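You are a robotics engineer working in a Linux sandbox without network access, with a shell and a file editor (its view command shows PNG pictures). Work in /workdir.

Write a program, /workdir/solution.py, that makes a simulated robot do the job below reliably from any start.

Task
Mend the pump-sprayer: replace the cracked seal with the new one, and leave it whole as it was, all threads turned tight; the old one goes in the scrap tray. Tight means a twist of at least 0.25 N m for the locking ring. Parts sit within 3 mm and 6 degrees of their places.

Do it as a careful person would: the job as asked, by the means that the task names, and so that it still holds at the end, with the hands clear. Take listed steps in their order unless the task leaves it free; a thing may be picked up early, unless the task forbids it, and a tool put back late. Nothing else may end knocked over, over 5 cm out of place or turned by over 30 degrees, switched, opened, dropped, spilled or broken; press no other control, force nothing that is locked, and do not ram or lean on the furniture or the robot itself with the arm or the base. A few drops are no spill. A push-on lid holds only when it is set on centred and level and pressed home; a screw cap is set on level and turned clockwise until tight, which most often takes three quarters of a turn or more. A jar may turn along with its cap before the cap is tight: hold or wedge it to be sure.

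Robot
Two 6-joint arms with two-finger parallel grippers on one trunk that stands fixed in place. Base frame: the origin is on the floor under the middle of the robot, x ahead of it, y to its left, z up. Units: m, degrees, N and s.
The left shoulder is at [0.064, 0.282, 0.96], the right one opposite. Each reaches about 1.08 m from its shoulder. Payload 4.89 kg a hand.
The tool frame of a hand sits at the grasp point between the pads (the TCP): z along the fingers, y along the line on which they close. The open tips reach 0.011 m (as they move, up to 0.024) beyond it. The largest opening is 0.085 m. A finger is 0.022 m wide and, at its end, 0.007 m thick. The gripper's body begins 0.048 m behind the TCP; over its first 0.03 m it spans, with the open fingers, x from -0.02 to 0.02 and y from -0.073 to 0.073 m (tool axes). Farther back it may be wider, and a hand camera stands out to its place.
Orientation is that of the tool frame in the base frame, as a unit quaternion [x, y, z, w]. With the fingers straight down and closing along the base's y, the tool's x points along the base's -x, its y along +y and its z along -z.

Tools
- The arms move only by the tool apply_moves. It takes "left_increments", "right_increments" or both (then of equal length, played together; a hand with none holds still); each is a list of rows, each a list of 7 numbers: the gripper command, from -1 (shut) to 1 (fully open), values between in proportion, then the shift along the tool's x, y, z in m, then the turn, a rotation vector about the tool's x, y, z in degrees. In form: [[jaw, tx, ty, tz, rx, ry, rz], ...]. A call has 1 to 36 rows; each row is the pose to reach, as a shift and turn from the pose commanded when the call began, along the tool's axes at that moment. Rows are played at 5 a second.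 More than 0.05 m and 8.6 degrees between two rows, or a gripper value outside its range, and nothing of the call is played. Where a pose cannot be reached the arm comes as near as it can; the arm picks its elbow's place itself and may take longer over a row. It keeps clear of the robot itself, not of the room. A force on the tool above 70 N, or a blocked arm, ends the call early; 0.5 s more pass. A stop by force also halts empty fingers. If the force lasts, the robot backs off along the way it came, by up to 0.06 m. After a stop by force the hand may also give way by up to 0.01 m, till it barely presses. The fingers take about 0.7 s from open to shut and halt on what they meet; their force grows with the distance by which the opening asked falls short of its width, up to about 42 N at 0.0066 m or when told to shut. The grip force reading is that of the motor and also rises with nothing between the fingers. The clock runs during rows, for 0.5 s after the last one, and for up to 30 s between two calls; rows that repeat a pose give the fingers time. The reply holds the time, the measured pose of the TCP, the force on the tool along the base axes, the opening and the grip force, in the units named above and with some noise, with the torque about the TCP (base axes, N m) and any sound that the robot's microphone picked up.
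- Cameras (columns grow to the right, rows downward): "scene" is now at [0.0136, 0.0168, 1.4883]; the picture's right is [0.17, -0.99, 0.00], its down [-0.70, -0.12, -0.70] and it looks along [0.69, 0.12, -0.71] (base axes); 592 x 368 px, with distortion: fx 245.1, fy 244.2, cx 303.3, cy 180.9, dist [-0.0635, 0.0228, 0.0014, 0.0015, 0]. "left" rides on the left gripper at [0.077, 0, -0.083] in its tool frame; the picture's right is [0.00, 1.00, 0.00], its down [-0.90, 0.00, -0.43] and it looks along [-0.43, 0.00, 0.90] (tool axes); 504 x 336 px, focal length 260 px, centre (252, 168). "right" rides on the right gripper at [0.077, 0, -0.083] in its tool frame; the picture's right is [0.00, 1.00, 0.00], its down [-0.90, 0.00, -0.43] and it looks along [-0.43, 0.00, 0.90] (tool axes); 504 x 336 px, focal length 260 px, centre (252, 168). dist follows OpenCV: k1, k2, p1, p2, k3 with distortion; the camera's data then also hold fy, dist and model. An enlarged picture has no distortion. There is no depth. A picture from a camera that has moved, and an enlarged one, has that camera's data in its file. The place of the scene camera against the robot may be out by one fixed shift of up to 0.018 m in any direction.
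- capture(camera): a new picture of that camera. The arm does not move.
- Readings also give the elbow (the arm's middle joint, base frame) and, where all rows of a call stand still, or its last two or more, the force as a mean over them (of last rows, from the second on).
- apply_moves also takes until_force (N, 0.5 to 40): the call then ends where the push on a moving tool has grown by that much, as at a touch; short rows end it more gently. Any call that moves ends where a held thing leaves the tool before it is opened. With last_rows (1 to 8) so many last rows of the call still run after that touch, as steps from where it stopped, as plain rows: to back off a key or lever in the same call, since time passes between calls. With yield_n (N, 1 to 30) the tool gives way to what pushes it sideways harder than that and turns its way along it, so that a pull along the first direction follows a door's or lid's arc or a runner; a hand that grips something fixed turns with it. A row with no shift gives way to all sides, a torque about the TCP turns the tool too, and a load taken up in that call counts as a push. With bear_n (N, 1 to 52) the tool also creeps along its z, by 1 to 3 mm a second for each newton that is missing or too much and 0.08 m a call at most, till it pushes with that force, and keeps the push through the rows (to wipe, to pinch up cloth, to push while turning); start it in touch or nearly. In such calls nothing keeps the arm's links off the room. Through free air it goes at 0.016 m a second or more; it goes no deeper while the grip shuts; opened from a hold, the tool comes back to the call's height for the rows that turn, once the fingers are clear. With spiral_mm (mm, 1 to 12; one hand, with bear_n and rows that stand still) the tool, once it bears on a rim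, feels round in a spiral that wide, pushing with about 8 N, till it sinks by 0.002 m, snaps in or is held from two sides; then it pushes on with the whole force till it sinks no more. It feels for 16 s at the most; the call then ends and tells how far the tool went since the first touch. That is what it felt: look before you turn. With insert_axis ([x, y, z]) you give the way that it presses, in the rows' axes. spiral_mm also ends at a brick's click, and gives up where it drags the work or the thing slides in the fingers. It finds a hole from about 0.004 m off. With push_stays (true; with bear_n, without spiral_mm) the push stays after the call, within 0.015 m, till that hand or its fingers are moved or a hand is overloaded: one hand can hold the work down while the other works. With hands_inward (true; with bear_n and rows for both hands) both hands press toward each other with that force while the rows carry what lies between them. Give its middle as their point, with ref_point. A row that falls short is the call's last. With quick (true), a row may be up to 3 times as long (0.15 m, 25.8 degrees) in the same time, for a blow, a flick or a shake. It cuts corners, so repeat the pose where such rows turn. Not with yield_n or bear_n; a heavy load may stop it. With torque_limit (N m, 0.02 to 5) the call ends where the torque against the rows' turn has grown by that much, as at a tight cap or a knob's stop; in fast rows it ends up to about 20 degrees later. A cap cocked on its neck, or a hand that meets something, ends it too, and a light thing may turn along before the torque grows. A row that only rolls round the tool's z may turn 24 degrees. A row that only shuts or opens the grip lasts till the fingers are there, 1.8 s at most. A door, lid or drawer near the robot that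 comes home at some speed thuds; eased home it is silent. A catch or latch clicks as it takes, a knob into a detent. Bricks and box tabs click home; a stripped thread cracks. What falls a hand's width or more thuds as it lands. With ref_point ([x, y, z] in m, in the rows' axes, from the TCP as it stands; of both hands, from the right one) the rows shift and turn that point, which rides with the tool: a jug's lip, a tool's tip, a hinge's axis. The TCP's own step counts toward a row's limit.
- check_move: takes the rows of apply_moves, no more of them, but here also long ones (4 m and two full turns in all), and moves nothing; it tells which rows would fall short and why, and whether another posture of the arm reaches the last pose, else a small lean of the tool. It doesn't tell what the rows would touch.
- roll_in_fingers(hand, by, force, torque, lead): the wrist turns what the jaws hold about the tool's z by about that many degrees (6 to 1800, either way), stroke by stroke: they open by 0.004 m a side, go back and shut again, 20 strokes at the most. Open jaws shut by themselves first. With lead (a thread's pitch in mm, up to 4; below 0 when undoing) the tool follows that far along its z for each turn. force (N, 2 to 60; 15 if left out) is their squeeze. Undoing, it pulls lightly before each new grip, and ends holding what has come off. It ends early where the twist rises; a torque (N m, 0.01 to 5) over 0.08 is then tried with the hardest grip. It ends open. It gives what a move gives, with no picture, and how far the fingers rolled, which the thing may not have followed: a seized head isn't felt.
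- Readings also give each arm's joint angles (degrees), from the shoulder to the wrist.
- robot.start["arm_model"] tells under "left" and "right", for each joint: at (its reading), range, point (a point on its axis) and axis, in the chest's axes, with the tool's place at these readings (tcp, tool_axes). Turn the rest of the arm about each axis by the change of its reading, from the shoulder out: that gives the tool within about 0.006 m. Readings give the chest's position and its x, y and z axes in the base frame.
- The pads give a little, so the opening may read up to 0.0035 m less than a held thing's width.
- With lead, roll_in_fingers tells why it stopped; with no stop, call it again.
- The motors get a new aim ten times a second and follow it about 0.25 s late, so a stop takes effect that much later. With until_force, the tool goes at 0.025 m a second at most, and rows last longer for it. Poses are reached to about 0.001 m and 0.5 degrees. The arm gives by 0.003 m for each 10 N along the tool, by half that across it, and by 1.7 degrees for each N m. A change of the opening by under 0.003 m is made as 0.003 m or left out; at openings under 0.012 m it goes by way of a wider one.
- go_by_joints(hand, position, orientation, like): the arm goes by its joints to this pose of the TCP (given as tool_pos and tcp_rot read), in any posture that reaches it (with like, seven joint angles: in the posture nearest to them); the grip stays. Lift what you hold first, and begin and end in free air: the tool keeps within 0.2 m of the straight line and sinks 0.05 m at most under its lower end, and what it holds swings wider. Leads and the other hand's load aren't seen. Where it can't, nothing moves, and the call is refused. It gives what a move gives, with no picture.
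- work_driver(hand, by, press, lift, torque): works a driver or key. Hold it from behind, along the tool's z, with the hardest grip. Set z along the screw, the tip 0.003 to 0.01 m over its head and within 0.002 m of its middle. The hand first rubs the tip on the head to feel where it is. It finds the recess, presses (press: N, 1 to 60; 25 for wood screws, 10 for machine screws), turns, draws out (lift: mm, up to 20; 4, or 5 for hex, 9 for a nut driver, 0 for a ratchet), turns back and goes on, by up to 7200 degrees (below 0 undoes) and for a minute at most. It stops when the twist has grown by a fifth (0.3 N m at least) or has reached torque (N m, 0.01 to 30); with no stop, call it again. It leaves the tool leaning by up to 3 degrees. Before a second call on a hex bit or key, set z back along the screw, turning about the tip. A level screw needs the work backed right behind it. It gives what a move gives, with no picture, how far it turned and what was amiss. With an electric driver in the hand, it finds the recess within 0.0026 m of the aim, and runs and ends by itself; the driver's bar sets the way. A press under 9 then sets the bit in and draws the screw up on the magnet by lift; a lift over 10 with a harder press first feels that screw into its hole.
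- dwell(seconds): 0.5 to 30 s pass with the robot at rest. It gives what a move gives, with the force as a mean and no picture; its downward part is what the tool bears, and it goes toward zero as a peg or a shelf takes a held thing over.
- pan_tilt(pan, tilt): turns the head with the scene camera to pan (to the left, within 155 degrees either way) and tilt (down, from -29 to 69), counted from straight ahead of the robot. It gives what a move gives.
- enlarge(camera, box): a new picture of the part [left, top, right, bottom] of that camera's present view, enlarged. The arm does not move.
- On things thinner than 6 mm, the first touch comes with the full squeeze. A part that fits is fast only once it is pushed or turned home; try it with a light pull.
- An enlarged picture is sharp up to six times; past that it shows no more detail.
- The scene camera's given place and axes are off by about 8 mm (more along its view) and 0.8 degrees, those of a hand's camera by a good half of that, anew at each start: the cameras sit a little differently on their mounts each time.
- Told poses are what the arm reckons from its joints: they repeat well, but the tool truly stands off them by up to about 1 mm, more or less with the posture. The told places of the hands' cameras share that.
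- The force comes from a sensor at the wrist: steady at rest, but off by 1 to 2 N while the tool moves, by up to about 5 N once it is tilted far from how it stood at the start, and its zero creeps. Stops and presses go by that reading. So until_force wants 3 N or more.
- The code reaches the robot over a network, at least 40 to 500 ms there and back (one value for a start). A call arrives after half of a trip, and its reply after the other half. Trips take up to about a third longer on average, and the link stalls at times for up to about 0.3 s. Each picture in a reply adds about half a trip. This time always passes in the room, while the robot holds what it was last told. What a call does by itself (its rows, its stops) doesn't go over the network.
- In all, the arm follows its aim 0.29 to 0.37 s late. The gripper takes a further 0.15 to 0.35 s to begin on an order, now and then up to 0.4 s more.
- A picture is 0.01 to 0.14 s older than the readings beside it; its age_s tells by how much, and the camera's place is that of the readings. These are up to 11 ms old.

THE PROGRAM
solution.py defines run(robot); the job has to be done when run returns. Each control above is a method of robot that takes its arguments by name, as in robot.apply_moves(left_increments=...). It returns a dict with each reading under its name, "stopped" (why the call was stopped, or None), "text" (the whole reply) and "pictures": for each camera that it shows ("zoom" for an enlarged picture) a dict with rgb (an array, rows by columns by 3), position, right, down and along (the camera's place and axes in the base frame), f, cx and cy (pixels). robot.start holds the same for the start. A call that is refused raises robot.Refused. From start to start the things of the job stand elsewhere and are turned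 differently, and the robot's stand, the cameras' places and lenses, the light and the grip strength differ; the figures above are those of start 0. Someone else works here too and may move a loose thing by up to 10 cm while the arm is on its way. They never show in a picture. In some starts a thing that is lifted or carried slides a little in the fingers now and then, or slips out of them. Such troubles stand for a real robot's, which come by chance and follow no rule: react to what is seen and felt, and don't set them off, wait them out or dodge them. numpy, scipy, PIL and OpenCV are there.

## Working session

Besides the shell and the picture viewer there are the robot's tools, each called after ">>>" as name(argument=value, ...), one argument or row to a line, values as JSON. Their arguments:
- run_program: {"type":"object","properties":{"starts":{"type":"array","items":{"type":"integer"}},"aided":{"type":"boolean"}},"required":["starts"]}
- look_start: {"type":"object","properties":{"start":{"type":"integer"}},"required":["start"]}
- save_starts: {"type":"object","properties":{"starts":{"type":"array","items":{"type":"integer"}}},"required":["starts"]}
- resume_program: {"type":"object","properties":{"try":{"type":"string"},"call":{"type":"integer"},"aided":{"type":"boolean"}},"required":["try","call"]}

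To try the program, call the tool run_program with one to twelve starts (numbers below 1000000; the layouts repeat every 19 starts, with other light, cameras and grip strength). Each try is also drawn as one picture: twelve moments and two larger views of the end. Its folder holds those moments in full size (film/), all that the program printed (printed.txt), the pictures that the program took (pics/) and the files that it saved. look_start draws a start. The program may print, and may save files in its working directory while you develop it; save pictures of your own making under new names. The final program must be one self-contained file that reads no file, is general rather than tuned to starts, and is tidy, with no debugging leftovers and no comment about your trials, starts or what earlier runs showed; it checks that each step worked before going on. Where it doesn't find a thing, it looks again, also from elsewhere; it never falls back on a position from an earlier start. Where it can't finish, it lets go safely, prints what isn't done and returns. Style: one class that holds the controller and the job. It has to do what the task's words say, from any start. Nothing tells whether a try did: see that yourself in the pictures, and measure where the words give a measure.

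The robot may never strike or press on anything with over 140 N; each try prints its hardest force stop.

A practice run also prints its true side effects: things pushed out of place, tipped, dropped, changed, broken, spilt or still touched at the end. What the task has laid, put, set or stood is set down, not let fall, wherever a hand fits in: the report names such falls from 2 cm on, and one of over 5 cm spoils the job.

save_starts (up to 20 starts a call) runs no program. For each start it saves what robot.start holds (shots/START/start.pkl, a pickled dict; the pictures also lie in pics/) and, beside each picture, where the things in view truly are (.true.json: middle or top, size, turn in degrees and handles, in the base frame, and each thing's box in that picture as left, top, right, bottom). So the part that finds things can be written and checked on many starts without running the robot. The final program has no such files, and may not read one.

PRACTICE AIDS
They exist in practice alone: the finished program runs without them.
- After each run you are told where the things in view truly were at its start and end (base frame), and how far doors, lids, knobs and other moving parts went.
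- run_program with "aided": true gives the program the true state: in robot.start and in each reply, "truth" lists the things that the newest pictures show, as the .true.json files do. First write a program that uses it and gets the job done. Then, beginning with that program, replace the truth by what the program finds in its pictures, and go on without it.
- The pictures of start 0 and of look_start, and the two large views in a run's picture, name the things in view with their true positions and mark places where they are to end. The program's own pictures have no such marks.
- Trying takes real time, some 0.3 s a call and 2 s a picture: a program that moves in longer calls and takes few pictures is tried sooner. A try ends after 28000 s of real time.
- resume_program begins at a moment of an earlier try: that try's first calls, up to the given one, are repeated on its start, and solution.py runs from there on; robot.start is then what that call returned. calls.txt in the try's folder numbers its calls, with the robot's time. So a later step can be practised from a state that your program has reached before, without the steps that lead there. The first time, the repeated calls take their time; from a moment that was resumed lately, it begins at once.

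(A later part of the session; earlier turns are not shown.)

```bash
cd /workdir; ls; ls runs | tail -20; wc -l src/*.py dev.py; cat mk.sh; cat src/a_head.py
```

```text
dev.py
e1.py
e10.py
e2.py
e3.py
e4.py
e5.py
e6.py
e7.py
e8.py
e9.py
ed.py
final.py
lg.sh
lib.py
mk.sh
mkres.py
mock.py
pics
rect.py
runs
rv.py
sheet.py
shots
solution.py
src
start0
t_cal.py
t_cal2.py
t_carve.py
t_col.py
t_crop.py
t_dbg.py
t_dim.py
t_fit.py
t_map.py
tmp
truths.py
vt.py
014_start7
014_start8
015_start0
016_start0
017_start0
018_start0
019_start0
020_start0
021_start1
021_start2
021_start3
021_start4
021_start5
021_start6
022_start2
023_start3
024_start3
025_start3
026_start17
026_start3
  159 src/a_head.py
   85 src/b_model.py
  175 src/c_vision.py
  197 src/d_survey.py
  165 src/e_motion.py
  575 src/f_job.py
   80 dev.py
 1436 total
#!/bin/bash
# mk.sh [dev [extra.py]] : build solution.py
cd /workdir; cat src/[a-z]_*.py > final.py
if [ "$1" = dev ]; then cat final.py dev.py $2 > solution.py; else cp final.py solution.py; fi
python3 -c "import ast;ast.parse(open('solution.py').read())"; wc -l final.py
"""Mend a pump-sprayer: swap its cracked seal for the new one and put it together again.

The right hand moves the sprayer to where both arms can work and steadies it by its handle, the
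left hand takes it apart and puts it together. Every thing is found by its colour in the hand
cameras and measured by fitting its edges just before it is touched.

A frame is a 4 x 4 matrix. A hand's pose is (x, y, z, azimuth, tilt, roll): the fingers point down
with the camera's side toward the azimuth, then lean about the closing line and across it.
"""
import itertools

import cv2
import numpy as np
from scipy import ndimage
from scipy.optimize import least_squares
from scipy.spatial import cKDTree
from scipy.spatial.transform import Rotation

UP = np.array([0.0, 0.0, 1.0])
HANDS = ('left', 'right')

# Least and greatest hue, saturation and value, after white balance.
COLOURS = {
    'yellow': ((40, 0.5, 0.12), (70, 1, 9)),
    'green': ((105, 0.35, 0.06), (165, 1, 9)),
    'blue': ((200, 0.48, 0.08), (240, 1, 9)),
    'red': ((-12, 0.45, 0.10), (13, 1, 9)),
    'orange': ((12, 0.65, 0.25), (34, 1, 9)),
    'tan': ((21, 0.31, 0.13), (39, 0.9, 9)),
    'white': ((-60, 0, 0.22), (300, 0.26, 9)),
    'grey': ((-60, 0, 0.07), (300, 0.2, 0.9)),
}

# Half sections of the turned parts: colour and (radius, height) corners in mm, anticlockwise.
SEAL = [(14.5, 0), (16.5, 0), (17.5, 2), (17.5, 6), (22.5, 6), (22.5, 14), (14.5, 14)]
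SECTIONS = {
    'tank': [('white', [(0, 0), (52, 0), (55, 4), (55, 101), (53, 109), (48, 117), (38, 126),
                        (23.5, 132), (23.5, 150), (18, 150), (18, 130), (0, 130)])],
    'old seal': [('tan', SEAL)],
    'new seal': [('blue', SEAL)],
    'barrel': [('grey', [(0, 0), (11, 0), (13.4, 8), (13.4, 84), (21.5, 84), (21.5, 88), (13.4, 88),
                         (13.4, 104), (10, 104), (10, 30), (0, 30)])],
    'ring': [('green', [(24.5, 0), (28.5, 0), (28.5, 26), (27.7, 30), (14.5, 30), (14.5, 26),
                        (24.5, 26)])],
    'plunger': [('yellow', [(0, 0), (6.5, 0), (9.6, 5), (9.6, 10), (0, 10)]),
                ('white', [(0, 10), (5, 10), (5, 54), (0, 54)]),
                ('yellow', [(0, 54), (6.5, 54), (9.6, 59), (9.6, 68), (13.3, 68), (13.3, 72), (11, 80),
                            (17, 81), (21, 84), (21, 94), (17.5, 98), (0, 98)])],
}
# The tank's handle, nozzle and trigger: colour, radius and the (x, height) of both ends in mm.
TUBES = [('green', 9, (104, 32), (104, 92)), ('green', 9, (60, 104), (94, 104)),
         ('green', 9, (60, 20), (94, 20)), ('green', 6, (-58, 109), (-86, 118)),
         ('yellow', 7, (-92, 120), (-106, 125)), ('orange', 5, (69, 117), (84, 117))]
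BOXES = {'block': ('tan', (0.110, 0.048, 0.050)), 'tray': ('red', (0.100, 0.085, 0.025))}
# The block's holes: place along its length and radius.
HOLES = {'plunger': (-0.028, 0.01125), 'barrel': (0.028, 0.015)}
# Height of each part's lower end over the tank's foot when the sprayer is whole.
SEATS = {'old seal': 0.144, 'new seal': 0.144, 'barrel': 0.074, 'ring': 0.136, 'plunger': 0.110}
# Where a part is gripped: height on it, how far beyond the TCP that lies, the opening to come
# with, the opening to squeeze with, and its width there.
GRIPS = {
    'plunger': (0.089, 0.007, 0.062, 0.0, 0.042),
    'ring': (0.015, 0.009, 0.076, 0.0, 0.056),
    'barrel': (0.096, 0.018, 0.046, 0.0, 0.027),
    'old seal': (0.011, 0.019, 0.062, 0.038, 0.038),
    'new seal': (0.011, 0.019, 0.062, 0.040, 0.040),
    'tank': (0.155, 0.016, 0.078, 0.0, 0.056),
}
HANDLE_GRIP = (0.104, 0.0, 0.078, 0.0, 55.0, 0.0)   # hand pose in the tank's frame
# How far off a thing may be when it is measured closely: three shifts in m, three turns in degrees.
CLOSE_UP = {'tank': (0.003, 0.003, 0.001, 0, 0, 0), 'block': (0.003, 0.003, 0.001, 0, 0, 2),
            'tray': (0.003, 0.003, 0.001, 0, 0, 2)}
PITCH = 0.004         # of the ring's thread, m a turn
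THREAD = 0.008        # its length, m
TIGHT = 0.45          # twist that the ring is tightened to, N m
CARRY = 0.022         # how high the sprayer is carried, m

ARM_BASES = {'left': np.array([0.06, 0.42, 0.96]), 'right': np.array([0.06, -0.42, 0.96])}
REACH = 0.80          # from an arm's base to its first wrist joint, m
CELL = 0.0025         # of the map of the counter, m
EDGE_STEP = 0.2       # in the search across an edge, mm


def heading(azimuth):
    """Level unit vector toward an azimuth in degrees."""
    return np.array([np.cos(np.radians(azimuth)), np.sin(np.radians(azimuth)), 0.0])


def bearing(vector):
    """Azimuth of a vector in degrees."""
    return np.degrees(np.arctan2(vector[..., 1], vector[..., 0]))


def wrap(angle):
    return (angle + 180) % 360 - 180


def frame(position, turn=(0, 0, 0)):
    """Frames from positions and rotation vectors in degrees."""
    position = np.asarray(position, float)
    result = np.zeros(position.shape[:-1] + (4, 4))
    result[..., :3, :3] = Rotation.from_rotvec(turn, degrees=True).as_matrix()
    result[..., :3, 3] = position
    result[..., 3, 3] = 1
    return result


def tool_frame(pose):
    """Frames of the tool at hand poses."""
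    pose = np.asarray(pose, float)
    result = frame(pose[..., :3])
    turns = Rotation.from_euler('ZYX', pose[..., 3:].reshape(-1, 3) + (0, 0, 180), degrees=True)
    result[..., :3, :3] = turns.as_matrix().reshape(pose.shape[:-1] + (3, 3))
    return result


def levelled(where):
    """A frame set upright, if it leans by no more than a measurement may be out."""
    return frame(where[:3, 3], UP * bearing(where[:3, 0])) if where[2, 2] > np.cos(np.radians(2.5)) else where


def apply(frames, points):
    """Carry points out of one frame, or out of each of several."""
    return points @ np.swapaxes(frames[..., :3, :3], -1, -2) + frames[..., None, :3, 3]


def circle(radius, height, count):
    angle = (np.arange(count) + 0.5) * 2 * np.pi / count
    return np.column_stack([radius * np.cos(angle), radius * np.sin(angle), np.full(count, height)])


def line(start, end, spacing):
    count = int(np.linalg.norm(np.subtract(end, start)) / spacing) + 2
    return np.linspace(start, end, count)


class SprayerMender:
    """Drives the robot, keeps a model of what is on the counter, and does the job."""

    def __init__(self, robot):
        self.robot = robot
        self.readings = robot.start
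        self.openings = {hand: self.read(hand, 'gripper_width') for hand in HANDS}
        self.mounts = {hand: np.eye(4) for hand in HANDS}     # true camera in the told camera's frame
        pictures = robot.start['pictures'].items()
        self.gains = {camera: self.white_balance(picture) for camera, picture in pictures}
        self.lenses = {camera: {'f': picture['f'], 'centre': (picture['cx'], picture['cy']),
                                'size': np.array(picture['rgb'].shape[1::-1])} for camera, picture in pictures}
        self.brackets = {}                                    # told camera in the tool's frame
        self.shapes = {name: self.turned_shape(name) for name in SECTIONS}
        self.shapes.update({name: self.box_shape(name) for name in BOXES})
        self.places = {}                                      # thing: (what it rides on, frame on that)
        self.steadying = False
        self.counter = 0.0                                    # height of the counter
        x, y = np.meshgrid(np.arange(0.1, 1.2, CELL), np.arange(-0.7, 0.7, CELL), indexing='ij')
        self.cells = np.dstack([x, y, np.zeros_like(x)])
        self.room = np.zeros_like(x)                          # distance of each cell from the counter's end
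        self.fixtures = np.zeros((0, 3))                      # points on whatever stands beyond it
```

```bash
cd /workdir; cat src/b_model.py src/c_vision.py
```

```text
    # ------------------------------------------------------------------ models of the things

    @staticmethod
    def turned_shape(name):
        """Surface points, sharp rims, side walls and the filled section of a turned part."""
        shape = {'skin': [], 'rims': [], 'walls': [], 'tubes': [], 'section': np.zeros((640, 240), np.uint8)}
        for colour, corners in SECTIONS[name]:
            cv2.fillPoly(shape['section'], [np.int32(np.array(corners) * 4)], 1)
            corners = np.array(corners) / 1000
            for before, here, after in zip(np.roll(corners, 1, 0), corners, np.roll(corners, -1, 0)):
                normals = [np.array([d[1], -d[0]]) / np.hypot(*d) for d in (here - before, after - here)]
                if here[0] > 0 and np.linalg.det(normals) > 0.4:
                    out = (normals[0] + normals[1]) * 0.0005
                    shape['rims'].append((colour, circle(*here, 48), circle(*here + out, 48),
                                          np.cross(UP, circle(1, 0, 48))))
                if normals[1][0] > 0.5 and np.hypot(*(after - here)) > 0.003:
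                    shape['walls'].append((colour, line(here, after, 0.0015)[1:-1], normals[1]))
                for radius, height in line(here, after, 0.005)[:-1] if normals[1][0] > -0.5 else []:
                    shape['skin'].append((colour, circle(radius, height, int(radius * 1200) + 1)))
        for colour, radius, start, end in TUBES if name == 'tank' else []:
            start, end = (np.array([x, 0, height]) / 1000 for x, height in (start, end))
            ball = np.vstack([np.eye(3), -np.eye(3)]) * radius / 1000
            shape['skin'] += [(colour, centre + ball) for centre in line(start, end, 0.006)]
            if colour == 'green':
                shape['tubes'].append((colour, radius / 1000, start, end))
        return shape

    @staticmethod
    def box_shape(name):
        """Surface points and sharp rims of the block or the tray."""
        colour, (length, width, height) = BOXES[name]
        corners = np.array([(1, 1, 0), (-1, 1, 0), (-1, -1, 0), (1, -1, 0)]) * (length, width, 0) / 2
        shape = {'skin': [], 'rims': [], 'walls': [], 'tubes': []}
        for start, end in zip(corners, np.roll(corners, -1, 0)):
            side = line(start, end, 0.005)[1:-1]
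            shape['skin'] += [(colour, side + UP * level) for level in line(0, height, 0.012)]
            for inset in (0, 0.003) if name == 'tray' else (0,):
                top = side[1:-1] * (1 - 2 * inset / np.array([length, width, 1])) + UP * height
                shape['rims'].append((colour, top, top + UP * 0.001, np.tile(end - start, (len(top), 1))))
        for x, radius in HOLES.values() if name == 'block' else []:
            rim = circle(radius, height, 48) + (x, 0, 0)
            shape['rims'].append((colour, rim, rim + UP * 0.001, np.cross(UP, circle(1, 0, 48))))
            shape['skin'] += [(tint, circle(radius + margin, height, 24) + (x, 0, 0))
                              for tint, margin in ((colour, 0.002), ('dark', -0.002))]
        return shape

    def where(self, name):
        """Frame of a thing or a hand in the base frame."""
        if name in HANDS:
            return tool_frame(self.pose(name))
        parent, offset = self.places[name]
        return offset if parent is None else self.where(parent) @ offset

    def attach(self, name, parent, where=None):
        """Note that a thing rides on another one or a hand, or with no parent stands by itself."""
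        where = self.where(name) if where is None else where
        self.places[name] = (parent, where if parent is None else np.linalg.inv(self.where(parent)) @ where)

    def group(self, name):
        """A thing and all that rides on it."""
        riders = [other for other, (parent, _) in self.places.items() if parent == name]
        return [name] + [member for other in riders for member in self.group(other)]

    def skin(self, names):
        """Surface points of things in the base frame, and the colour of each."""
        points, colours = [np.zeros((0, 3))], []
        for name in names:
            where = self.where(name)
            for colour, patch in self.shapes[name]['skin']:
                points.append(apply(where, patch))
                colours += [colour] * len(patch)
        return np.vstack(points), np.array(colours)

    def inside(self, name, points):
        """Which points lie in a thing's solid body."""
        local = apply(np.linalg.inv(self.where(name)), points)
        if name in BOXES:
            size = np.array(BOXES[name][1])
            return (name == 'block') & (np.abs(local - UP * size / 2) < size / 2).all(-1)
        section = self.shapes[name]['section']
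        row = np.rint(local[..., 2] * 4000).astype(int)
        column = np.rint(np.hypot(local[..., 0], local[..., 1]) * 4000).astype(int)
        near = (row >= 0) & (row < section.shape[0]) & (column < section.shape[1])
        return near & (section[row * near, column * near] > 0)

    # ------------------------------------------------------------------ pictures

    @staticmethod
    def white_balance(picture):
        """Gains that make the palest of a picture's bright parts neutral."""
        pixels = cv2.blur(picture['rgb'].astype(np.float32) / 255, (5, 5)).reshape(-1, 3)
        pixels = pixels[pixels.max(1) < 0.95]
        pixels = pixels[pixels.max(1) >= np.percentile(pixels.max(1), 70)]
        paleness = pixels.min(1) / pixels.max(1)
        white = np.median(pixels[paleness >= np.percentile(paleness, 70)], axis=0)
        return white.mean() / white

    def colour_masks(self, camera, picture):
        """A picture, balanced and smoothed, and where it shows each of the known colours."""
        rgb = cv2.GaussianBlur(picture['rgb'].astype(np.float32) / 255 * self.gains[camera], (0, 0), 0.8)
        hsv = cv2.cvtColor(rgb, cv2.COLOR_RGB2HSV)
        hsv[..., 0] = (hsv[..., 0] + 60) % 360 - 60
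        masks = {name: ((hsv >= low) & (hsv <= high)).all(-1) for name, (low, high) in COLOURS.items()}
        masks['dark'] = hsv[..., 2] < 0.6 * ndimage.maximum_filter(hsv[..., 2], int(picture['f'] / 12))
        return rgb, {name: mask.astype(np.float32) for name, mask in masks.items()}

    def develop(self, hand, picture):
        """A hand camera's picture with its calibrated place, its colour masks and the hand's state."""
        left, _, right = np.linalg.svd(np.column_stack([picture[k] for k in ('right', 'down', 'along')]))
        told = frame(picture['position'])
        told[:3, :3] = left @ right
        rgb, masks = self.colour_masks(hand, picture)
        self.brackets[hand] = np.linalg.inv(self.where(hand)) @ told
        return {'hand': hand, 'told': told, 'f': picture['f'], 'centre': (picture['cx'], picture['cy']),
                'image': np.sqrt(rgb), 'masks': masks, 'raw': picture['rgb'],
                'tool': self.where(hand), 'opening': self.read(hand, 'gripper_width')}

    def camera(self, view):
        """Calibrated frame of the camera that took a view."""
        return view['told'] @ self.mounts[view['hand']]

    def project(self, view, points):
        """Pixel coordinates (array indices) of points; far outside the picture when behind it."""
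        local = apply(np.linalg.inv(self.camera(view)), points)
        return local[..., :2] / np.maximum(local[..., 2:], 1e-4) * view['f'] + view['centre'] - 0.5

    @staticmethod
    def sample(image, pixels):
        """Values of an image at pixel coordinates, not a number outside it."""
        flat = np.clip(pixels, -9, 9999).astype(np.float32).reshape(-1, 2)
        padded = np.resize(flat, (len(flat) // 1024 + 1, 1024, 2))
        values = cv2.remap(image, padded, None, cv2.INTER_LINEAR, borderValue=(np.nan,) * 4)
        return values.reshape(-1, *image.shape[2:])[:len(flat)].reshape(pixels.shape[:-1] + image.shape[2:])

    def capture(self, hand):
        return self.develop(hand, self.robot.capture(camera=hand)['pictures'][hand])

    def enlarge(self, hand, points):
        """A view of the part of a hand camera's picture that holds these points."""
        size = self.lenses[hand]['size']
        pixels = self.project(dict(self.lenses[hand], hand=hand, told=self.where(hand) @ self.brackets[hand]), points)
        share = np.clip((np.ptp(pixels, axis=0) + 36) / size, 0.2, 1).max()
        if share > 0.85:
            return self.capture(hand)
        corner = np.clip((pixels.min(0) + pixels.max(0) - share * size) / 2, 0, size * (1 - share))
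        box = [int(value) for value in (*corner, *corner + share * size)]
        return self.develop(hand, self.robot.enlarge(camera=hand, box=box)['pictures']['zoom'])

    def hidden(self, eye, points, things, skip=0):
        """Which points these things hide from an eye, not counting the first `skip` mm of the way."""
        sight = (eye - points) / np.linalg.norm(eye - points, axis=1, keepdims=True)
        steps = np.r_[np.arange(skip, 20), np.arange(20, 110, 2), np.arange(110, 300, 8)] / 1000
        rays = points[:, None] + sight[:, None] * steps[:, None]
        return np.any([self.inside(name, rays).any(-1) for name in things], axis=0)

    def visible(self, view, points, skip=0):
        """Which points are in the picture and hidden neither by a known thing nor by the fingers."""
        pixels = self.project(view, points)
        framed = ((pixels > 2) & (pixels < np.array(view['raw'].shape[1::-1]) - 3)).all(-1)
        eye = self.camera(view)[:3, 3]
        distance = np.linalg.norm(points - eye, axis=1, keepdims=True)
        shares = np.minimum(np.arange(0.05, 0.17, 0.002), distance - 0.002) / distance
        rays = eye + (points - eye)[:, None] * shares[..., None]
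        x, y, z = np.moveaxis(apply(np.linalg.inv(view['tool']), rays), -1, 0)
        gap, back = np.abs(y) - view['opening'] / 2, self.fingertip(view['opening']) - z
        finger = ((np.abs(x) < 0.012) & (back > -0.001) & (back < 0.08)
                  & (gap > 0) & (gap < 0.011 + 0.5 * np.maximum(back - 0.02, 0)))
        return framed & ~finger.any(-1) & ~self.hidden(eye, points, self.places, skip)

    def outline(self, view, names):
        """Points on the edges of things that a view should show, their directions and colours."""
        edges = []
        for name in names:
            where, shape = self.where(name), self.shapes[name]
            eye = apply(np.linalg.inv(where), self.camera(view)[None, :3, 3])[0]
            pieces = list(shape['rims'])
            for (colour, wall, normal), side in itertools.product(shape['walls'], (-1, 1)):
                cosine = (wall[0, 0] - normal[1] * (eye[2] - wall[0, 1]) / normal[0]) / np.hypot(*eye[:2])
                if abs(cosine) < 0.98:
                    plane = np.array([heading(bearing(eye) + side * np.degrees(np.arccos(cosine))), UP])
                    pieces.append((colour, wall @ plane, (wall + normal * 0.0007) @ plane,
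                                   np.tile((-normal[1], normal[0]) @ plane, (len(wall), 1))))
            for colour, radius, start, end in shape['tubes']:
                across = np.cross(end - start, eye - start)
                core = line(start, end, 0.002)
                for out in np.outer((-1, 1), across / np.linalg.norm(across)):
                    pieces.append((colour, core + out * radius, core, np.tile(end - start, (len(core), 1))))
            edges += [(apply(where, on), apply(where, off), along @ where[:3, :3].T, [colour] * len(on))
                      for colour, on, off, along in pieces]
        on, off, along, colours = (np.concatenate(column) for column in zip(*edges))
        seen = self.visible(view, off)
        return on[seen], along[seen] / np.linalg.norm(along[seen], axis=1, keepdims=True), colours[seen]

    def edge_evidence(self, view, names, pivot, reach):
        """For each expected edge point: how much the picture looks like that edge at each offset across
        it, and how far a shift (m) or a tilt (degrees) of the pivot frame carries it. Offsets
        count in mm, or in steps of two pixels where those are longer."""
        points, along, colours = self.outline(view, names)
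        pixels = self.project(view, points)
        tangent = self.project(view, points + along * 1e-4) - pixels
        tangent /= np.linalg.norm(tangent, axis=1, keepdims=True)
        distance = np.linalg.norm(points - self.camera(view)[:3, 3], axis=1, keepdims=True)
        scale = np.maximum(view['f'] / distance / 1000, 2)
        normal = tangent[:, ::-1] * (1, -1)
        motions = [np.tile(axis, (len(points), 1)) for axis in pivot[:3, :3].T]
        motions += [np.cross(axis, points - pivot[:3, 3]) * np.pi / 180 for axis in pivot[:3, :3].T]
        gain = np.column_stack([((self.project(view, points + motion * 1e-4) - pixels) * normal).sum(1)
                                for motion in motions]) * 1e4 / scale
        offsets = np.arange(-reach, reach + 0.01, EDGE_STEP)
        across = pixels[:, None] + (normal * scale)[:, None] * offsets[:, None]
        strips = [across[:, :, None] + (normal * side)[:, None, None]
                  + tangent[:, None, None] * np.array([-2, 0, 2])[:, None] for side in (-1, 1, -3, 3)]
        near, far = (self.sample(view['image'], strip).mean(2) for strip in strips[:2])
        step = np.linalg.norm(near - far, axis=-1)
        coloured = np.zeros_like(step)
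        for colour in set(colours):
            rows = colours == colour
            sides = [self.sample(view['masks'][colour], strip[rows]).mean(2) for strip in strips[2:]]
            coloured[rows] = np.maximum(*sides) ** 2
        evidence = np.nan_to_num(coloured * step ** 2 / (step ** 2 + 0.025 ** 2))
        peak = np.nan_to_num(step) * (evidence > 0.2)
        ridge = (peak >= ndimage.maximum_filter1d(peak, 5, axis=1)) * evidence
        return ridge, gain

    def fit(self, name, views, spread, pivot=None):
        """Move a thing's model till its edges lie on those in the views, starting within about `spread`
        (three shifts in m, three tilts in degrees) along the pivot's axes. Returns the share of the
        expected edges that were found."""
        names = self.group(name)
        spread = np.maximum(spread, 1e-6)
        moved = np.zeros(6)
        random = np.random.default_rng(0)
        for width in (1.0, 0.4, 0.15, 0.06, 0.03):
            about = self.where(name) if pivot is None else pivot
            reach = 2 + round(2500 * spread[:3].max() * width)
            ridge, gain = (np.vstack(part) for part in
                           zip(*[self.edge_evidence(view, names, about, reach) for view in views]))
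            if len(ridge) < 25:
                return 0.0
            blur = 0.25 + 0.5 * width
            offsets = np.arange(ridge.shape[1]) * EDGE_STEP - reach
            closeness = np.exp(-0.5 * ((offsets[:, None] - offsets) / blur) ** 2)
            response = (ridge[:, :, None] * closeness).max(1)
            best = np.zeros(6)
            for shrink in (1, 0.4, 0.15):
                trials = np.vstack([best, best + random.normal(size=(700, 6)) * spread * width * shrink])
                index = np.rint((trials @ gain.T + reach) / EDGE_STEP).clip(0, len(offsets) - 1).astype(int)
                support = response[np.arange(len(gain)), index].mean(1)
                best = trials[np.argmax(support - 0.004 * (((moved + trials) / spread) ** 2).sum(1))]
            for _ in range(4):
                weight = ridge * np.exp(-0.5 * ((offsets - (gain @ best)[:, None]) / blur) ** 2)
                found, weight = offsets[weight.argmax(1)], weight.max(1)
                normal = gain.T * weight
                best = np.linalg.solve(normal @ gain + np.diag(spread ** -2.0), normal @ found - moved / spread ** 2)
            moved += best
            shift = about @ frame(best[:3], best[3:]) @ np.linalg.inv(about)
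            self.attach(name, self.places[name][0], shift @ self.where(name))
        near = np.abs(offsets - (gain @ best)[:, None]) < 0.7
        return float(((ridge * near).max(1) > 0.3).mean())
```

```bash
cd /workdir; cat src/d_survey.py src/e_motion.py
```

```text
    def agreement(self, views, frames, points, colours):
        """For each frame and each of a thing's points, how far the views show its colour there."""
        carried = apply(frames, points)
        agreeing, seen = np.zeros(carried.shape[:2]), np.ones(carried.shape[:2])
        for view in views:
            pixels = self.project(view, carried)
            for colour in set(colours):
                values = self.sample(view['masks'][colour], pixels[:, colours == colour])
                agreeing[:, colours == colour] += np.nan_to_num(values)
                seen[:, colours == colour] += np.isfinite(values)
        return agreeing / seen

    def excusing(self, view, name):
        """A view in which what may hide a thing (fingers, their load, the tank) doesn't count against it."""
        tip, half = self.fingertip(view['opening']), view['opening'] / 2
        finger = np.array([(x, half + y, z) for x in (-0.018, 0.018)
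                           for y, z in ((0, tip), (0.012, tip), (-0.025, -0.06), (0.04, -0.05))])
        covers = [apply(view['tool'], finger * (1, side, 1)) for side in (-1, 1)]
        covers += [self.skin([part])[0] for part in self.held(view['hand']) if part != name]
        if name != 'tank':
            covers.append(apply(self.where('tank'), np.vstack([circle(0.055, h, 24) for h in (0, 0.11)])))
        covered = np.zeros(view['raw'].shape[:2], np.uint8)
        for points in covers:
            cv2.fillConvexPoly(covered, cv2.convexHull(np.int32(self.project(view, points).clip(-3000, 3000))), 1)
        masks = {colour: np.where((covered > 0) & ~((mask > 0) & (colour == 'blue')), np.float32('nan'), mask)
                 for colour, mask in view['masks'].items()}
        return dict(view, masks=masks)

    def search(self, name, views, spots):
        """Put a thing's model where its colours best match the views, trying these spots."""
        random = np.random.default_rng(0)
        views = [self.excusing(view, name) for view in views]
        points, colours = self.skin(self.group(name))
        eyes = apply(self.where(name), np.array([(0, 0.3, 0.6), (0, -0.3, 0.6)]))
        outer = ~np.all([self.hidden(eye, points, self.group(name), skip=3) for eye in eyes], 0)
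        weight = np.array([np.sum(outer & (colours == colour)) + 10.0 for colour in colours]) ** -0.7 * outer
        chosen = random.choice(len(points), 100, p=weight / weight.sum())
        points, colours = apply(np.linalg.inv(self.where(name)), points[chosen]), colours[chosen]
        halo = circle(np.hypot(*points[:, :2].T).max() + 0.03, 0, 12)
        points, colours = np.vstack([points, halo]), np.r_[colours, [self.shapes[name]['skin'][0][0]] * 12]
        votes = np.r_[np.full(100, 1 / 100), np.full(12, -0.5 / 12)]

        def frames(trials):
            return frame(np.column_stack([trials[:, :2], np.full(len(trials), self.counter)]),
                         trials[:, 2:] * UP)

        def best(trials, count):
            return trials[np.argsort(-self.agreement(views, frames(trials), points, colours) @ votes)[:count]]

        def turned(places, yaws):
            return np.array([(*place[:2], yaw) for place in places for yaw in yaws])

        trials = best(turned(spots, (0, 45, 90, 135) if name in BOXES else (0,)), 30)
        trials = best(turned(trials, range(0, 360, 6)), 20)
        for step in (0.004, 0.002, 0.001):
            nearby = trials + random.normal(size=(60, len(trials), 3)) * step * (1, 1, 1000)
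            nearby[::3] += (0, 0, 180)
            trials = best(np.vstack([trials, *nearby]), 20)
        self.attach(name, None, frames(trials[:1])[0])

    def coloured_share(self, name, views):
        """The share of a thing's visible points that have their colour within a millimetre in the views."""
        points, colours = self.skin(self.group(name))
        points, colours = points[::3], colours[::3]
        values = []
        for view in views:
            seen = self.visible(view, points, skip=2)
            for colour in set(colours[seen]):
                around = points[seen & (colours == colour), None] + circle(0.001, 0, 4)
                values.extend(np.nan_to_num(self.sample(view['masks'][colour], self.project(view, around))).max(1))
        return np.mean(values) if len(values) > 15 else 0.0

    def measure(self, name, views, spread=(0.003, 0.003, 0.001, 0, 0, 3), least=0.5):
        """Fit a standing thing's model to the views and tell whether the thing is really there. If it
        isn't, the model stays as it was."""
        parent, offset = self.places[name]
        outcomes = []
        for yaw in (0, 180) if self.group(name) == ['block'] else (0,):
            self.places[name] = (parent, levelled(offset) @ frame((0, 0, 0), UP * yaw))
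            outcomes.append((self.fit(name, views, spread), self.places[name]))
        edges, self.places[name] = max(outcomes, key=lambda outcome: outcome[0])
        if edges > least and self.coloured_share(name, views) > 0.55:
            return True
        self.places[name] = (parent, offset)
        return False

    def measure_held(self, name, view):
        """Find how a part lies in the fingers, where it may have slid; tell whether that worked."""
        hand, offset = self.places[name]
        squash, across = np.eye(4), offset[1, :3]
        if name.endswith('seal'):
            squash[:3, :3] -= np.outer(across, across) * (1 - view['opening'] / 0.045)
        best = (0.5, offset)
        for slide, turn in ((0, 0), *itertools.product((-0.006, 0, 0.006), (-14, 0, 14))):
            grip = frame(UP * GRIPS[name][1])
            self.places[name] = (hand, grip @ frame(UP * slide, (0, turn, 0)) @ np.linalg.inv(grip) @ offset @ squash)
            edges = self.fit(name, [view], (0.003, 0.0007, 0.003, 1, 5, 1), self.where(hand) @ grip)
            if edges > best[0] and self.coloured_share(name, [view]) > 0.5:
                best = (edges, self.places[name][1] @ np.linalg.inv(squash))
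            if best[0] > 0.78:
                break
        self.places[name] = (hand, best[1])
        return best[0] > 0.5

    def detect(self, name, views, spots):
        """Search the views for a thing that stands at one of these spots; tell whether it is there."""
        before = self.places[name]
        for _ in range(3):
            if len(spots) == 0:
                break
            self.search(name, views, spots)
            self.fit(name, views, (0.003, 0.003, 0.001, 0, 0, 3))
            self.search(name, views, self.where(name)[None, :3, 3])
            if self.measure(name, views):
                return True
            spots = spots[np.linalg.norm(spots - self.where(name)[:3, 3], axis=1) > 0.04]
        self.places[name] = before
        return False

    # ------------------------------------------------------------------ calibration and the map

    def calibrate(self, hand, views, doubt):
        """Find a camera's true mount from the counter's pattern, as seen from several sides, and the
        counter's height, which may be off by `doubt`. False if the views have too little in common."""
        features = []
        for view in views:
            grey = cv2.normalize(view['image'].mean(2), None, 0, 255, cv2.NORM_MINMAX).astype(np.uint8)
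            marks, looks = cv2.SIFT_create(3000, contrastThreshold=0.015,
                                           enable_precise_upscale=True).detectAndCompute(grey, None)
            if len(marks) > 30:
                flat = (np.array([mark.pt for mark in marks]) + 0.5 - view['centre']) / view['f']
                features.append((view['told'], np.column_stack([flat, np.ones(len(flat))]), looks))
        pairs = []
        for (told_a, rays_a, looks_a), (told_b, rays_b, looks_b) in itertools.combinations(features, 2):
            index = np.array([(a.queryIdx, a.trainIdx) for a, b in cv2.BFMatcher().knnMatch(looks_a, looks_b, 2)
                              if a.distance < 0.8 * b.distance])
            if len(index) >= 20:
                a, b = rays_a[index[:, 0]], rays_b[index[:, 1]]
                flat = cv2.findHomography(a[:, :2], b[:, :2], cv2.RANSAC, 0.005)[1].ravel() > 0
                if flat.sum() >= 20:
                    pairs.append((told_a, a[flat], told_b, b[flat]))
        if len(pairs) < 4:
            return False

        def on_counter(x, told, rays):
            camera = told @ frame(x[:3], x[3:6])
            rays = rays @ camera[:3, :3].T
            return camera[:2, 3] + rays[:, :2] * (self.counter + doubt * x[6] - camera[2, 3]) / rays[:, 2:]

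        def misfit(x):
            gaps = [(on_counter(x, *pair[:2]) - on_counter(x, *pair[2:])).ravel() / 0.0007
                    * min(1, np.sqrt(60 / len(pair[1]))) for pair in pairs]
            return np.concatenate(gaps + [x[:3] / 0.005, x[3:6] / 0.6, x[6:]])

        result = least_squares(misfit, np.zeros(7), loss='soft_l1', x_scale=(0.001,) * 3 + (0.06,) * 4)
        if np.median(np.abs(result.fun)) > 1:
            return False
        self.mounts[hand] = frame(result.x[:3], result.x[3:6])
        self.counter += doubt * result.x[6]
        return True

    def bare_counter(self, views):
        """The map's cells where two views of one camera show the same pattern at the counter's height."""
        def local(image):
            return cv2.blur(image, (11, 11))

        patterns = []
        for view in views:
            grey = self.sample(view['image'].mean(2), self.project(view, self.cells + UP * self.counter))
            pattern = np.nan_to_num(grey - ndimage.uniform_filter(np.nan_to_num(grey), 7))
            patterns.append(pattern * ndimage.binary_erosion(np.isfinite(grey), iterations=4))
        bare = np.zeros(self.room.shape, bool)
        for (view_a, a), (view_b, b) in itertools.combinations(zip(views, patterns), 2):
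            if view_a['hand'] == view_b['hand']:
                alike = local(a * b) / np.sqrt((local(a * a) + 1e-4) * (local(b * b) + 1e-4))
                bare |= ndimage.binary_opening(alike > 0.55, iterations=6)
        labels = ndimage.label(bare)[0]
        largest = labels == np.argmax(np.bincount(labels.ravel(), minlength=2)[1:]) + 1
        return ndimage.binary_erosion(ndimage.binary_fill_holes(largest), iterations=5)

    def chart(self, bare):
        """Note how much room there is at each cell, and take whatever lies behind the counter's
        free part, such as a wall or a leaflet, to rise steeply from it."""
        things = cKDTree(self.skin(self.places)[0][:, :2])
        under = things.query(self.cells[..., :2], distance_upper_bound=0.02)[0] < 1
        free = ndimage.binary_fill_holes(ndimage.binary_closing(bare | under, iterations=8))
        self.room = ndimage.distance_transform_edt(free) * CELL
        beyond = ndimage.distance_transform_edt(~free) * CELL
        behind = np.maximum.accumulate(free, axis=0) & ~free & (beyond < 0.25)
        heights = self.counter + np.minimum(2.5 * beyond, 0.28)
        self.fixtures = (self.cells + UP * heights[..., None])[::3, ::3][behind[::3, ::3]]

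    def spots(self, room, near=None, within=1.0, every=4):
        """Places on the counter with that much room, within some distance of a point."""
        spots = self.cells[::every, ::every][self.room[::every, ::every] >= room] + UP * self.counter
        return spots if near is None else spots[np.linalg.norm((spots - near)[:, :2], axis=1) < within]

    # ------------------------------------------------------------------ the arms

    def read(self, hand, name):
        return np.array(self.readings[f'{hand}_{name}'], float)

    def pose(self, hand):
        """A hand's measured pose."""
        tool = frame(self.read(hand, 'tool_pos'))
        tool[:3, :3] = Rotation.from_quat(self.read(hand, 'tcp_rot')).as_matrix()
        return self.as_pose(hand, tool)

    def held(self, hand):
        """The things that a hand carries."""
        return self.group(hand)[1:]

    def gripping(self, hand):
        """Whether the fingers bear on something."""
        return self.read(hand, 'gripper_width') > 0.012 and self.read(hand, 'finger_force') > 0.7

    @staticmethod
    def fingertip(opening):
        """How far the fingertips reach beyond the TCP."""
        return np.interp(opening, (0, 0.03, 0.04, 0.057, 0.07, 0.085), (0.024, 0.023, 0.0218, 0.0197, 0.0165, 0.011))

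    @staticmethod
    def wrist(hand, tools):
        """For tool frames: the three wrist joints, the azimuth at the middle of the last joint's
        range, and that joint's angle."""
        base, offset = ARM_BASES[hand], -0.134 if hand == 'left' else 0.134
        fingers = tools[..., :3, 2]
        third = tools[..., :3, 3] - 0.242 * fingers
        spread = np.maximum(np.linalg.norm((third - base)[..., :2], axis=-1), 0.15)
        plane = np.radians(bearing(third - base)) - np.arcsin(offset / spread)
        normal = np.stack([-np.sin(plane), np.cos(plane), np.zeros_like(plane)], -1)
        link = np.cross(fingers, normal)
        link /= np.linalg.norm(link, axis=-1, keepdims=True)
        second = third - 0.0997 * link
        twist = np.degrees(np.arctan2((tools[..., :3, 1] * link).sum(-1), -(tools[..., :3, 0] * link).sum(-1)))
        return np.stack([second - offset * normal, second, third], -2), np.degrees(plane) + 180, twist

    def as_pose(self, hand, tools):
        """Hand poses of tool frames, with the azimuth in the range that the wrist can turn through."""
        azimuth, tilt, roll = np.moveaxis(Rotation.from_matrix(tools[..., :3, :3]).as_euler('ZYX', degrees=True), -1, 0)
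        middle = self.wrist(hand, tools)[1]
        return np.concatenate([tools[..., :3, 3], np.stack([middle + wrap(azimuth - middle), tilt, wrap(roll - 180)], -1)], -1)

    def reachable(self, hand, poses, spare=0.0):
        joints, middle, twist = self.wrist(hand, tool_frame(poses))
        reach = np.linalg.norm(joints[..., 0, :] - ARM_BASES[hand], axis=-1)
        return ((reach < REACH - spare) & (reach > 0.28) & (joints[..., 2, 0] > 0.2)
                & (np.abs(poses[..., 3] - middle) < 165) & (np.abs(twist) < 165))

    def balls(self, hand, poses, opening):
        """Centres and radii of balls that fill a hand and its wrist at these poses."""
        tip, half = self.fingertip(opening), opening / 2
        finger = [(x, half + 0.005, tip - back, 0.006) for x in (-0.006, 0.006) for back in (0.006, 0.017)]
        finger += [(0, half + 0.009, tip - 0.031, 0.012), (0, half + 0.015, tip - 0.047, 0.016),
                   (0, 0.6 * half + 0.029, -0.055, 0.019), (0, 0.04, -0.085, 0.025)]
        body = [(0, 0, -0.09, 0.042), (0, 0, -0.13, 0.042), (0, 0, -0.17, 0.045), (0, 0, -0.21, 0.05),
                (0.085, 0, -0.093, 0.034), (0.055, 0, -0.125, 0.028)]
        balls = np.vstack([finger, np.multiply(finger, (1, -1, 1, 1)), body])
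        tools = tool_frame(poses)
        centres = np.concatenate([apply(tools, balls[:, :3]), self.wrist(hand, tools)[0]], -2)
        return centres, np.r_[balls[:, 3], 0.06, 0.06, 0.06]

    def gauge(self, hand, opening, ignore=(), load=True):
        """A function that tells, for poses of a hand, how far each of its balls stays from the counter,
        the things and the other hand. With `load`, what the hand carries counts as part of it."""
        things = [name for name in self.places if name not in self.held(hand) and name not in ignore]
        cloud = cKDTree(np.vstack([self.skin(things)[0], self.fixtures, -UP]))
        other = HANDS[1 - HANDS.index(hand)]
        other_centres, other_radii = self.balls(other, self.pose(other), self.read(other, 'gripper_width'))
        cargo = apply(np.linalg.inv(self.where(hand)), self.skin(self.held(hand) if load else [])[0])
        cargo = cargo[::len(cargo) // 150 + 1]

        def gaps(poses):
            centres, radii = self.balls(hand, poses, opening)
            centres = np.concatenate([centres, apply(tool_frame(poses), cargo)], -2)
            apart = np.linalg.norm(centres[..., None, :] - other_centres, axis=-1) - other_radii - 0.015
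            nearest = np.minimum(cloud.query(centres, distance_upper_bound=0.12)[0], apart.min(-1))
            return np.minimum(nearest, centres[..., 2] - self.counter) - np.r_[radii, np.zeros(len(cargo))]
        return gaps

    @staticmethod
    def legs(corners, step, turn):
        """Poses along straight legs, at most `step` m and `turn` degrees apart; one list for each leg."""
        counts = [max(np.linalg.norm((b - a)[:3]) / step, np.linalg.norm((b - a)[3:]) / turn)
                  for a, b in zip(corners, corners[1:])]
        return [np.linspace(a, b, int(count) + 2)[1:] for a, b, count in zip(corners, corners[1:], counts)]

    def send(self, hand, shifts, **limits):
        """Play frames, given from the hand's present one, as rows; return why it stopped, if it did."""
        turns = Rotation.from_matrix(shifts[:, :3, :3]).as_rotvec(degrees=True)
        jaw = np.full(len(shifts), np.clip(self.openings[hand] / 0.0425 - 1, -1, 1))
        rows = np.column_stack([jaw, shifts[:, :3, 3], turns]).tolist()
        self.readings = self.robot.apply_moves(**{f'{hand}_increments': rows}, **limits)
        return self.readings['stopped']

    def move(self, hand, *corners, step=0.04, **limits):
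        """Go straight from corner to corner, pausing at each. Returns whether a limit stopped the hand;
        any other stop, or falling short, is an error."""
        start = self.pose(hand)
        poses = np.vstack([start] + [np.vstack([leg, leg[-1:], leg[-1:]])
                                     for leg in self.legs([start, *corners], step, 7.5)])
        tools = tool_frame(poses)
        for first in range(0, len(poses) - 1, 36):
            stopped = self.send(hand, np.linalg.inv(tools[first]) @ tools[first + 1:first + 37], **limits)
            if stopped and limits and 'asked' in stopped:
                return True
            if stopped:
                raise RuntimeError(f'the {hand} hand was stopped: {stopped}')
        if np.linalg.norm(self.pose(hand)[:3] - poses[-1, :3]) > 0.006:
            raise RuntimeError(f'the {hand} hand fell short of its aim')
        return False

    def grip(self, hand, opening):
        """Move the fingers; return the opening that they come to."""
        self.openings[hand] = opening
        self.send(hand, frame(np.zeros((4, 3))))
        return self.read(hand, 'gripper_width')

    def route(self, hand, goal):
        """Corners of a clear way to a pose, over the things where it can be; None if there is none."""
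        start = self.pose(hand)
        gaps = self.gauge(hand, max(self.openings[hand], self.read(hand, 'gripper_width')))
        needed = np.minimum(0.012, gaps(np.array([start, goal])).min(0) - 0.002)
        low = max(start[2], goal[2])
        heights = [max(low, self.counter + 0.25), low, low + 0.05, low + 0.1]
        ways = [[]] if np.linalg.norm((goal - start)[:2]) < 0.03 else []
        ways += [[np.r_[end[:2], height, end[3:]] for end in (start, goal)] for height in heights]
        random = np.random.default_rng(0)
        for size in np.linspace(0.03, 0.2, 150):
            middle = (start + goal) / 2 + random.normal(size=6) * (size, size, 0, 40, 0, 0)
            middle[2] = low + random.uniform(0, 0.12)
            ways.append([np.r_[start[:2], start[2] + random.uniform(0, 1) * (middle[2] - start[2]), start[3:]], middle,
                         np.r_[goal[:2], goal[2] + random.uniform(0, 1) * (middle[2] - goal[2]), goal[3:]]])
        for way in ways:
            poses = np.vstack(self.legs([start, *way, goal], 0.012, 7))
            if self.reachable(hand, poses[1:], -0.004).all() and (gaps(poses) >= needed).all():
                return way + [goal]
        return None

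    def travel(self, hand, goal):
        corners = self.route(hand, goal)
        if corners is None:
            raise RuntimeError(f'there is no clear way for the {hand} hand')
        kept = [after for before, after in zip([self.pose(hand)] + corners, corners)
                if np.abs((after - before) * (1000, 1000, 1000, 1, 1, 1)).max() > 2]
        self.move(hand, *(kept[:-1] + [goal]))

    def park(self, hand):
        """Take a hand out of the way, high over its own side."""
        self.travel(hand, np.array([0.36, ARM_BASES[hand][1], 1.3, 180, 0, 0]))

    def choose(self, hand, tools, opening, retreat, ignore=(), penalty=0.0):
        """Of these tool frames, the pose with the most room, there and all along a retreat; None if
        the hand fits nowhere."""
        poses = self.as_pose(hand, tools)
        stages = poses[:, None] + np.linspace(0, 1, 5)[:, None] * np.r_[retreat, 0, 0, 0]
        gaps = self.gauge(hand, opening, ignore, load=False)(stages.reshape(-1, 6)).reshape(len(poses), -1)
        fits = self.reachable(hand, stages.reshape(-1, 6), 0.003).reshape(len(poses), -1).all(1) & (gaps.min(1) > 0.001)
        cost = (1000 * (np.maximum(0.025 - gaps, 0) ** 2).sum(1) + penalty
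                + np.abs(poses[:, 3] - self.pose(hand)[3]) / 400)
        return poses[np.argmin(np.where(fits, cost, np.inf))] if fits.any() else None
```

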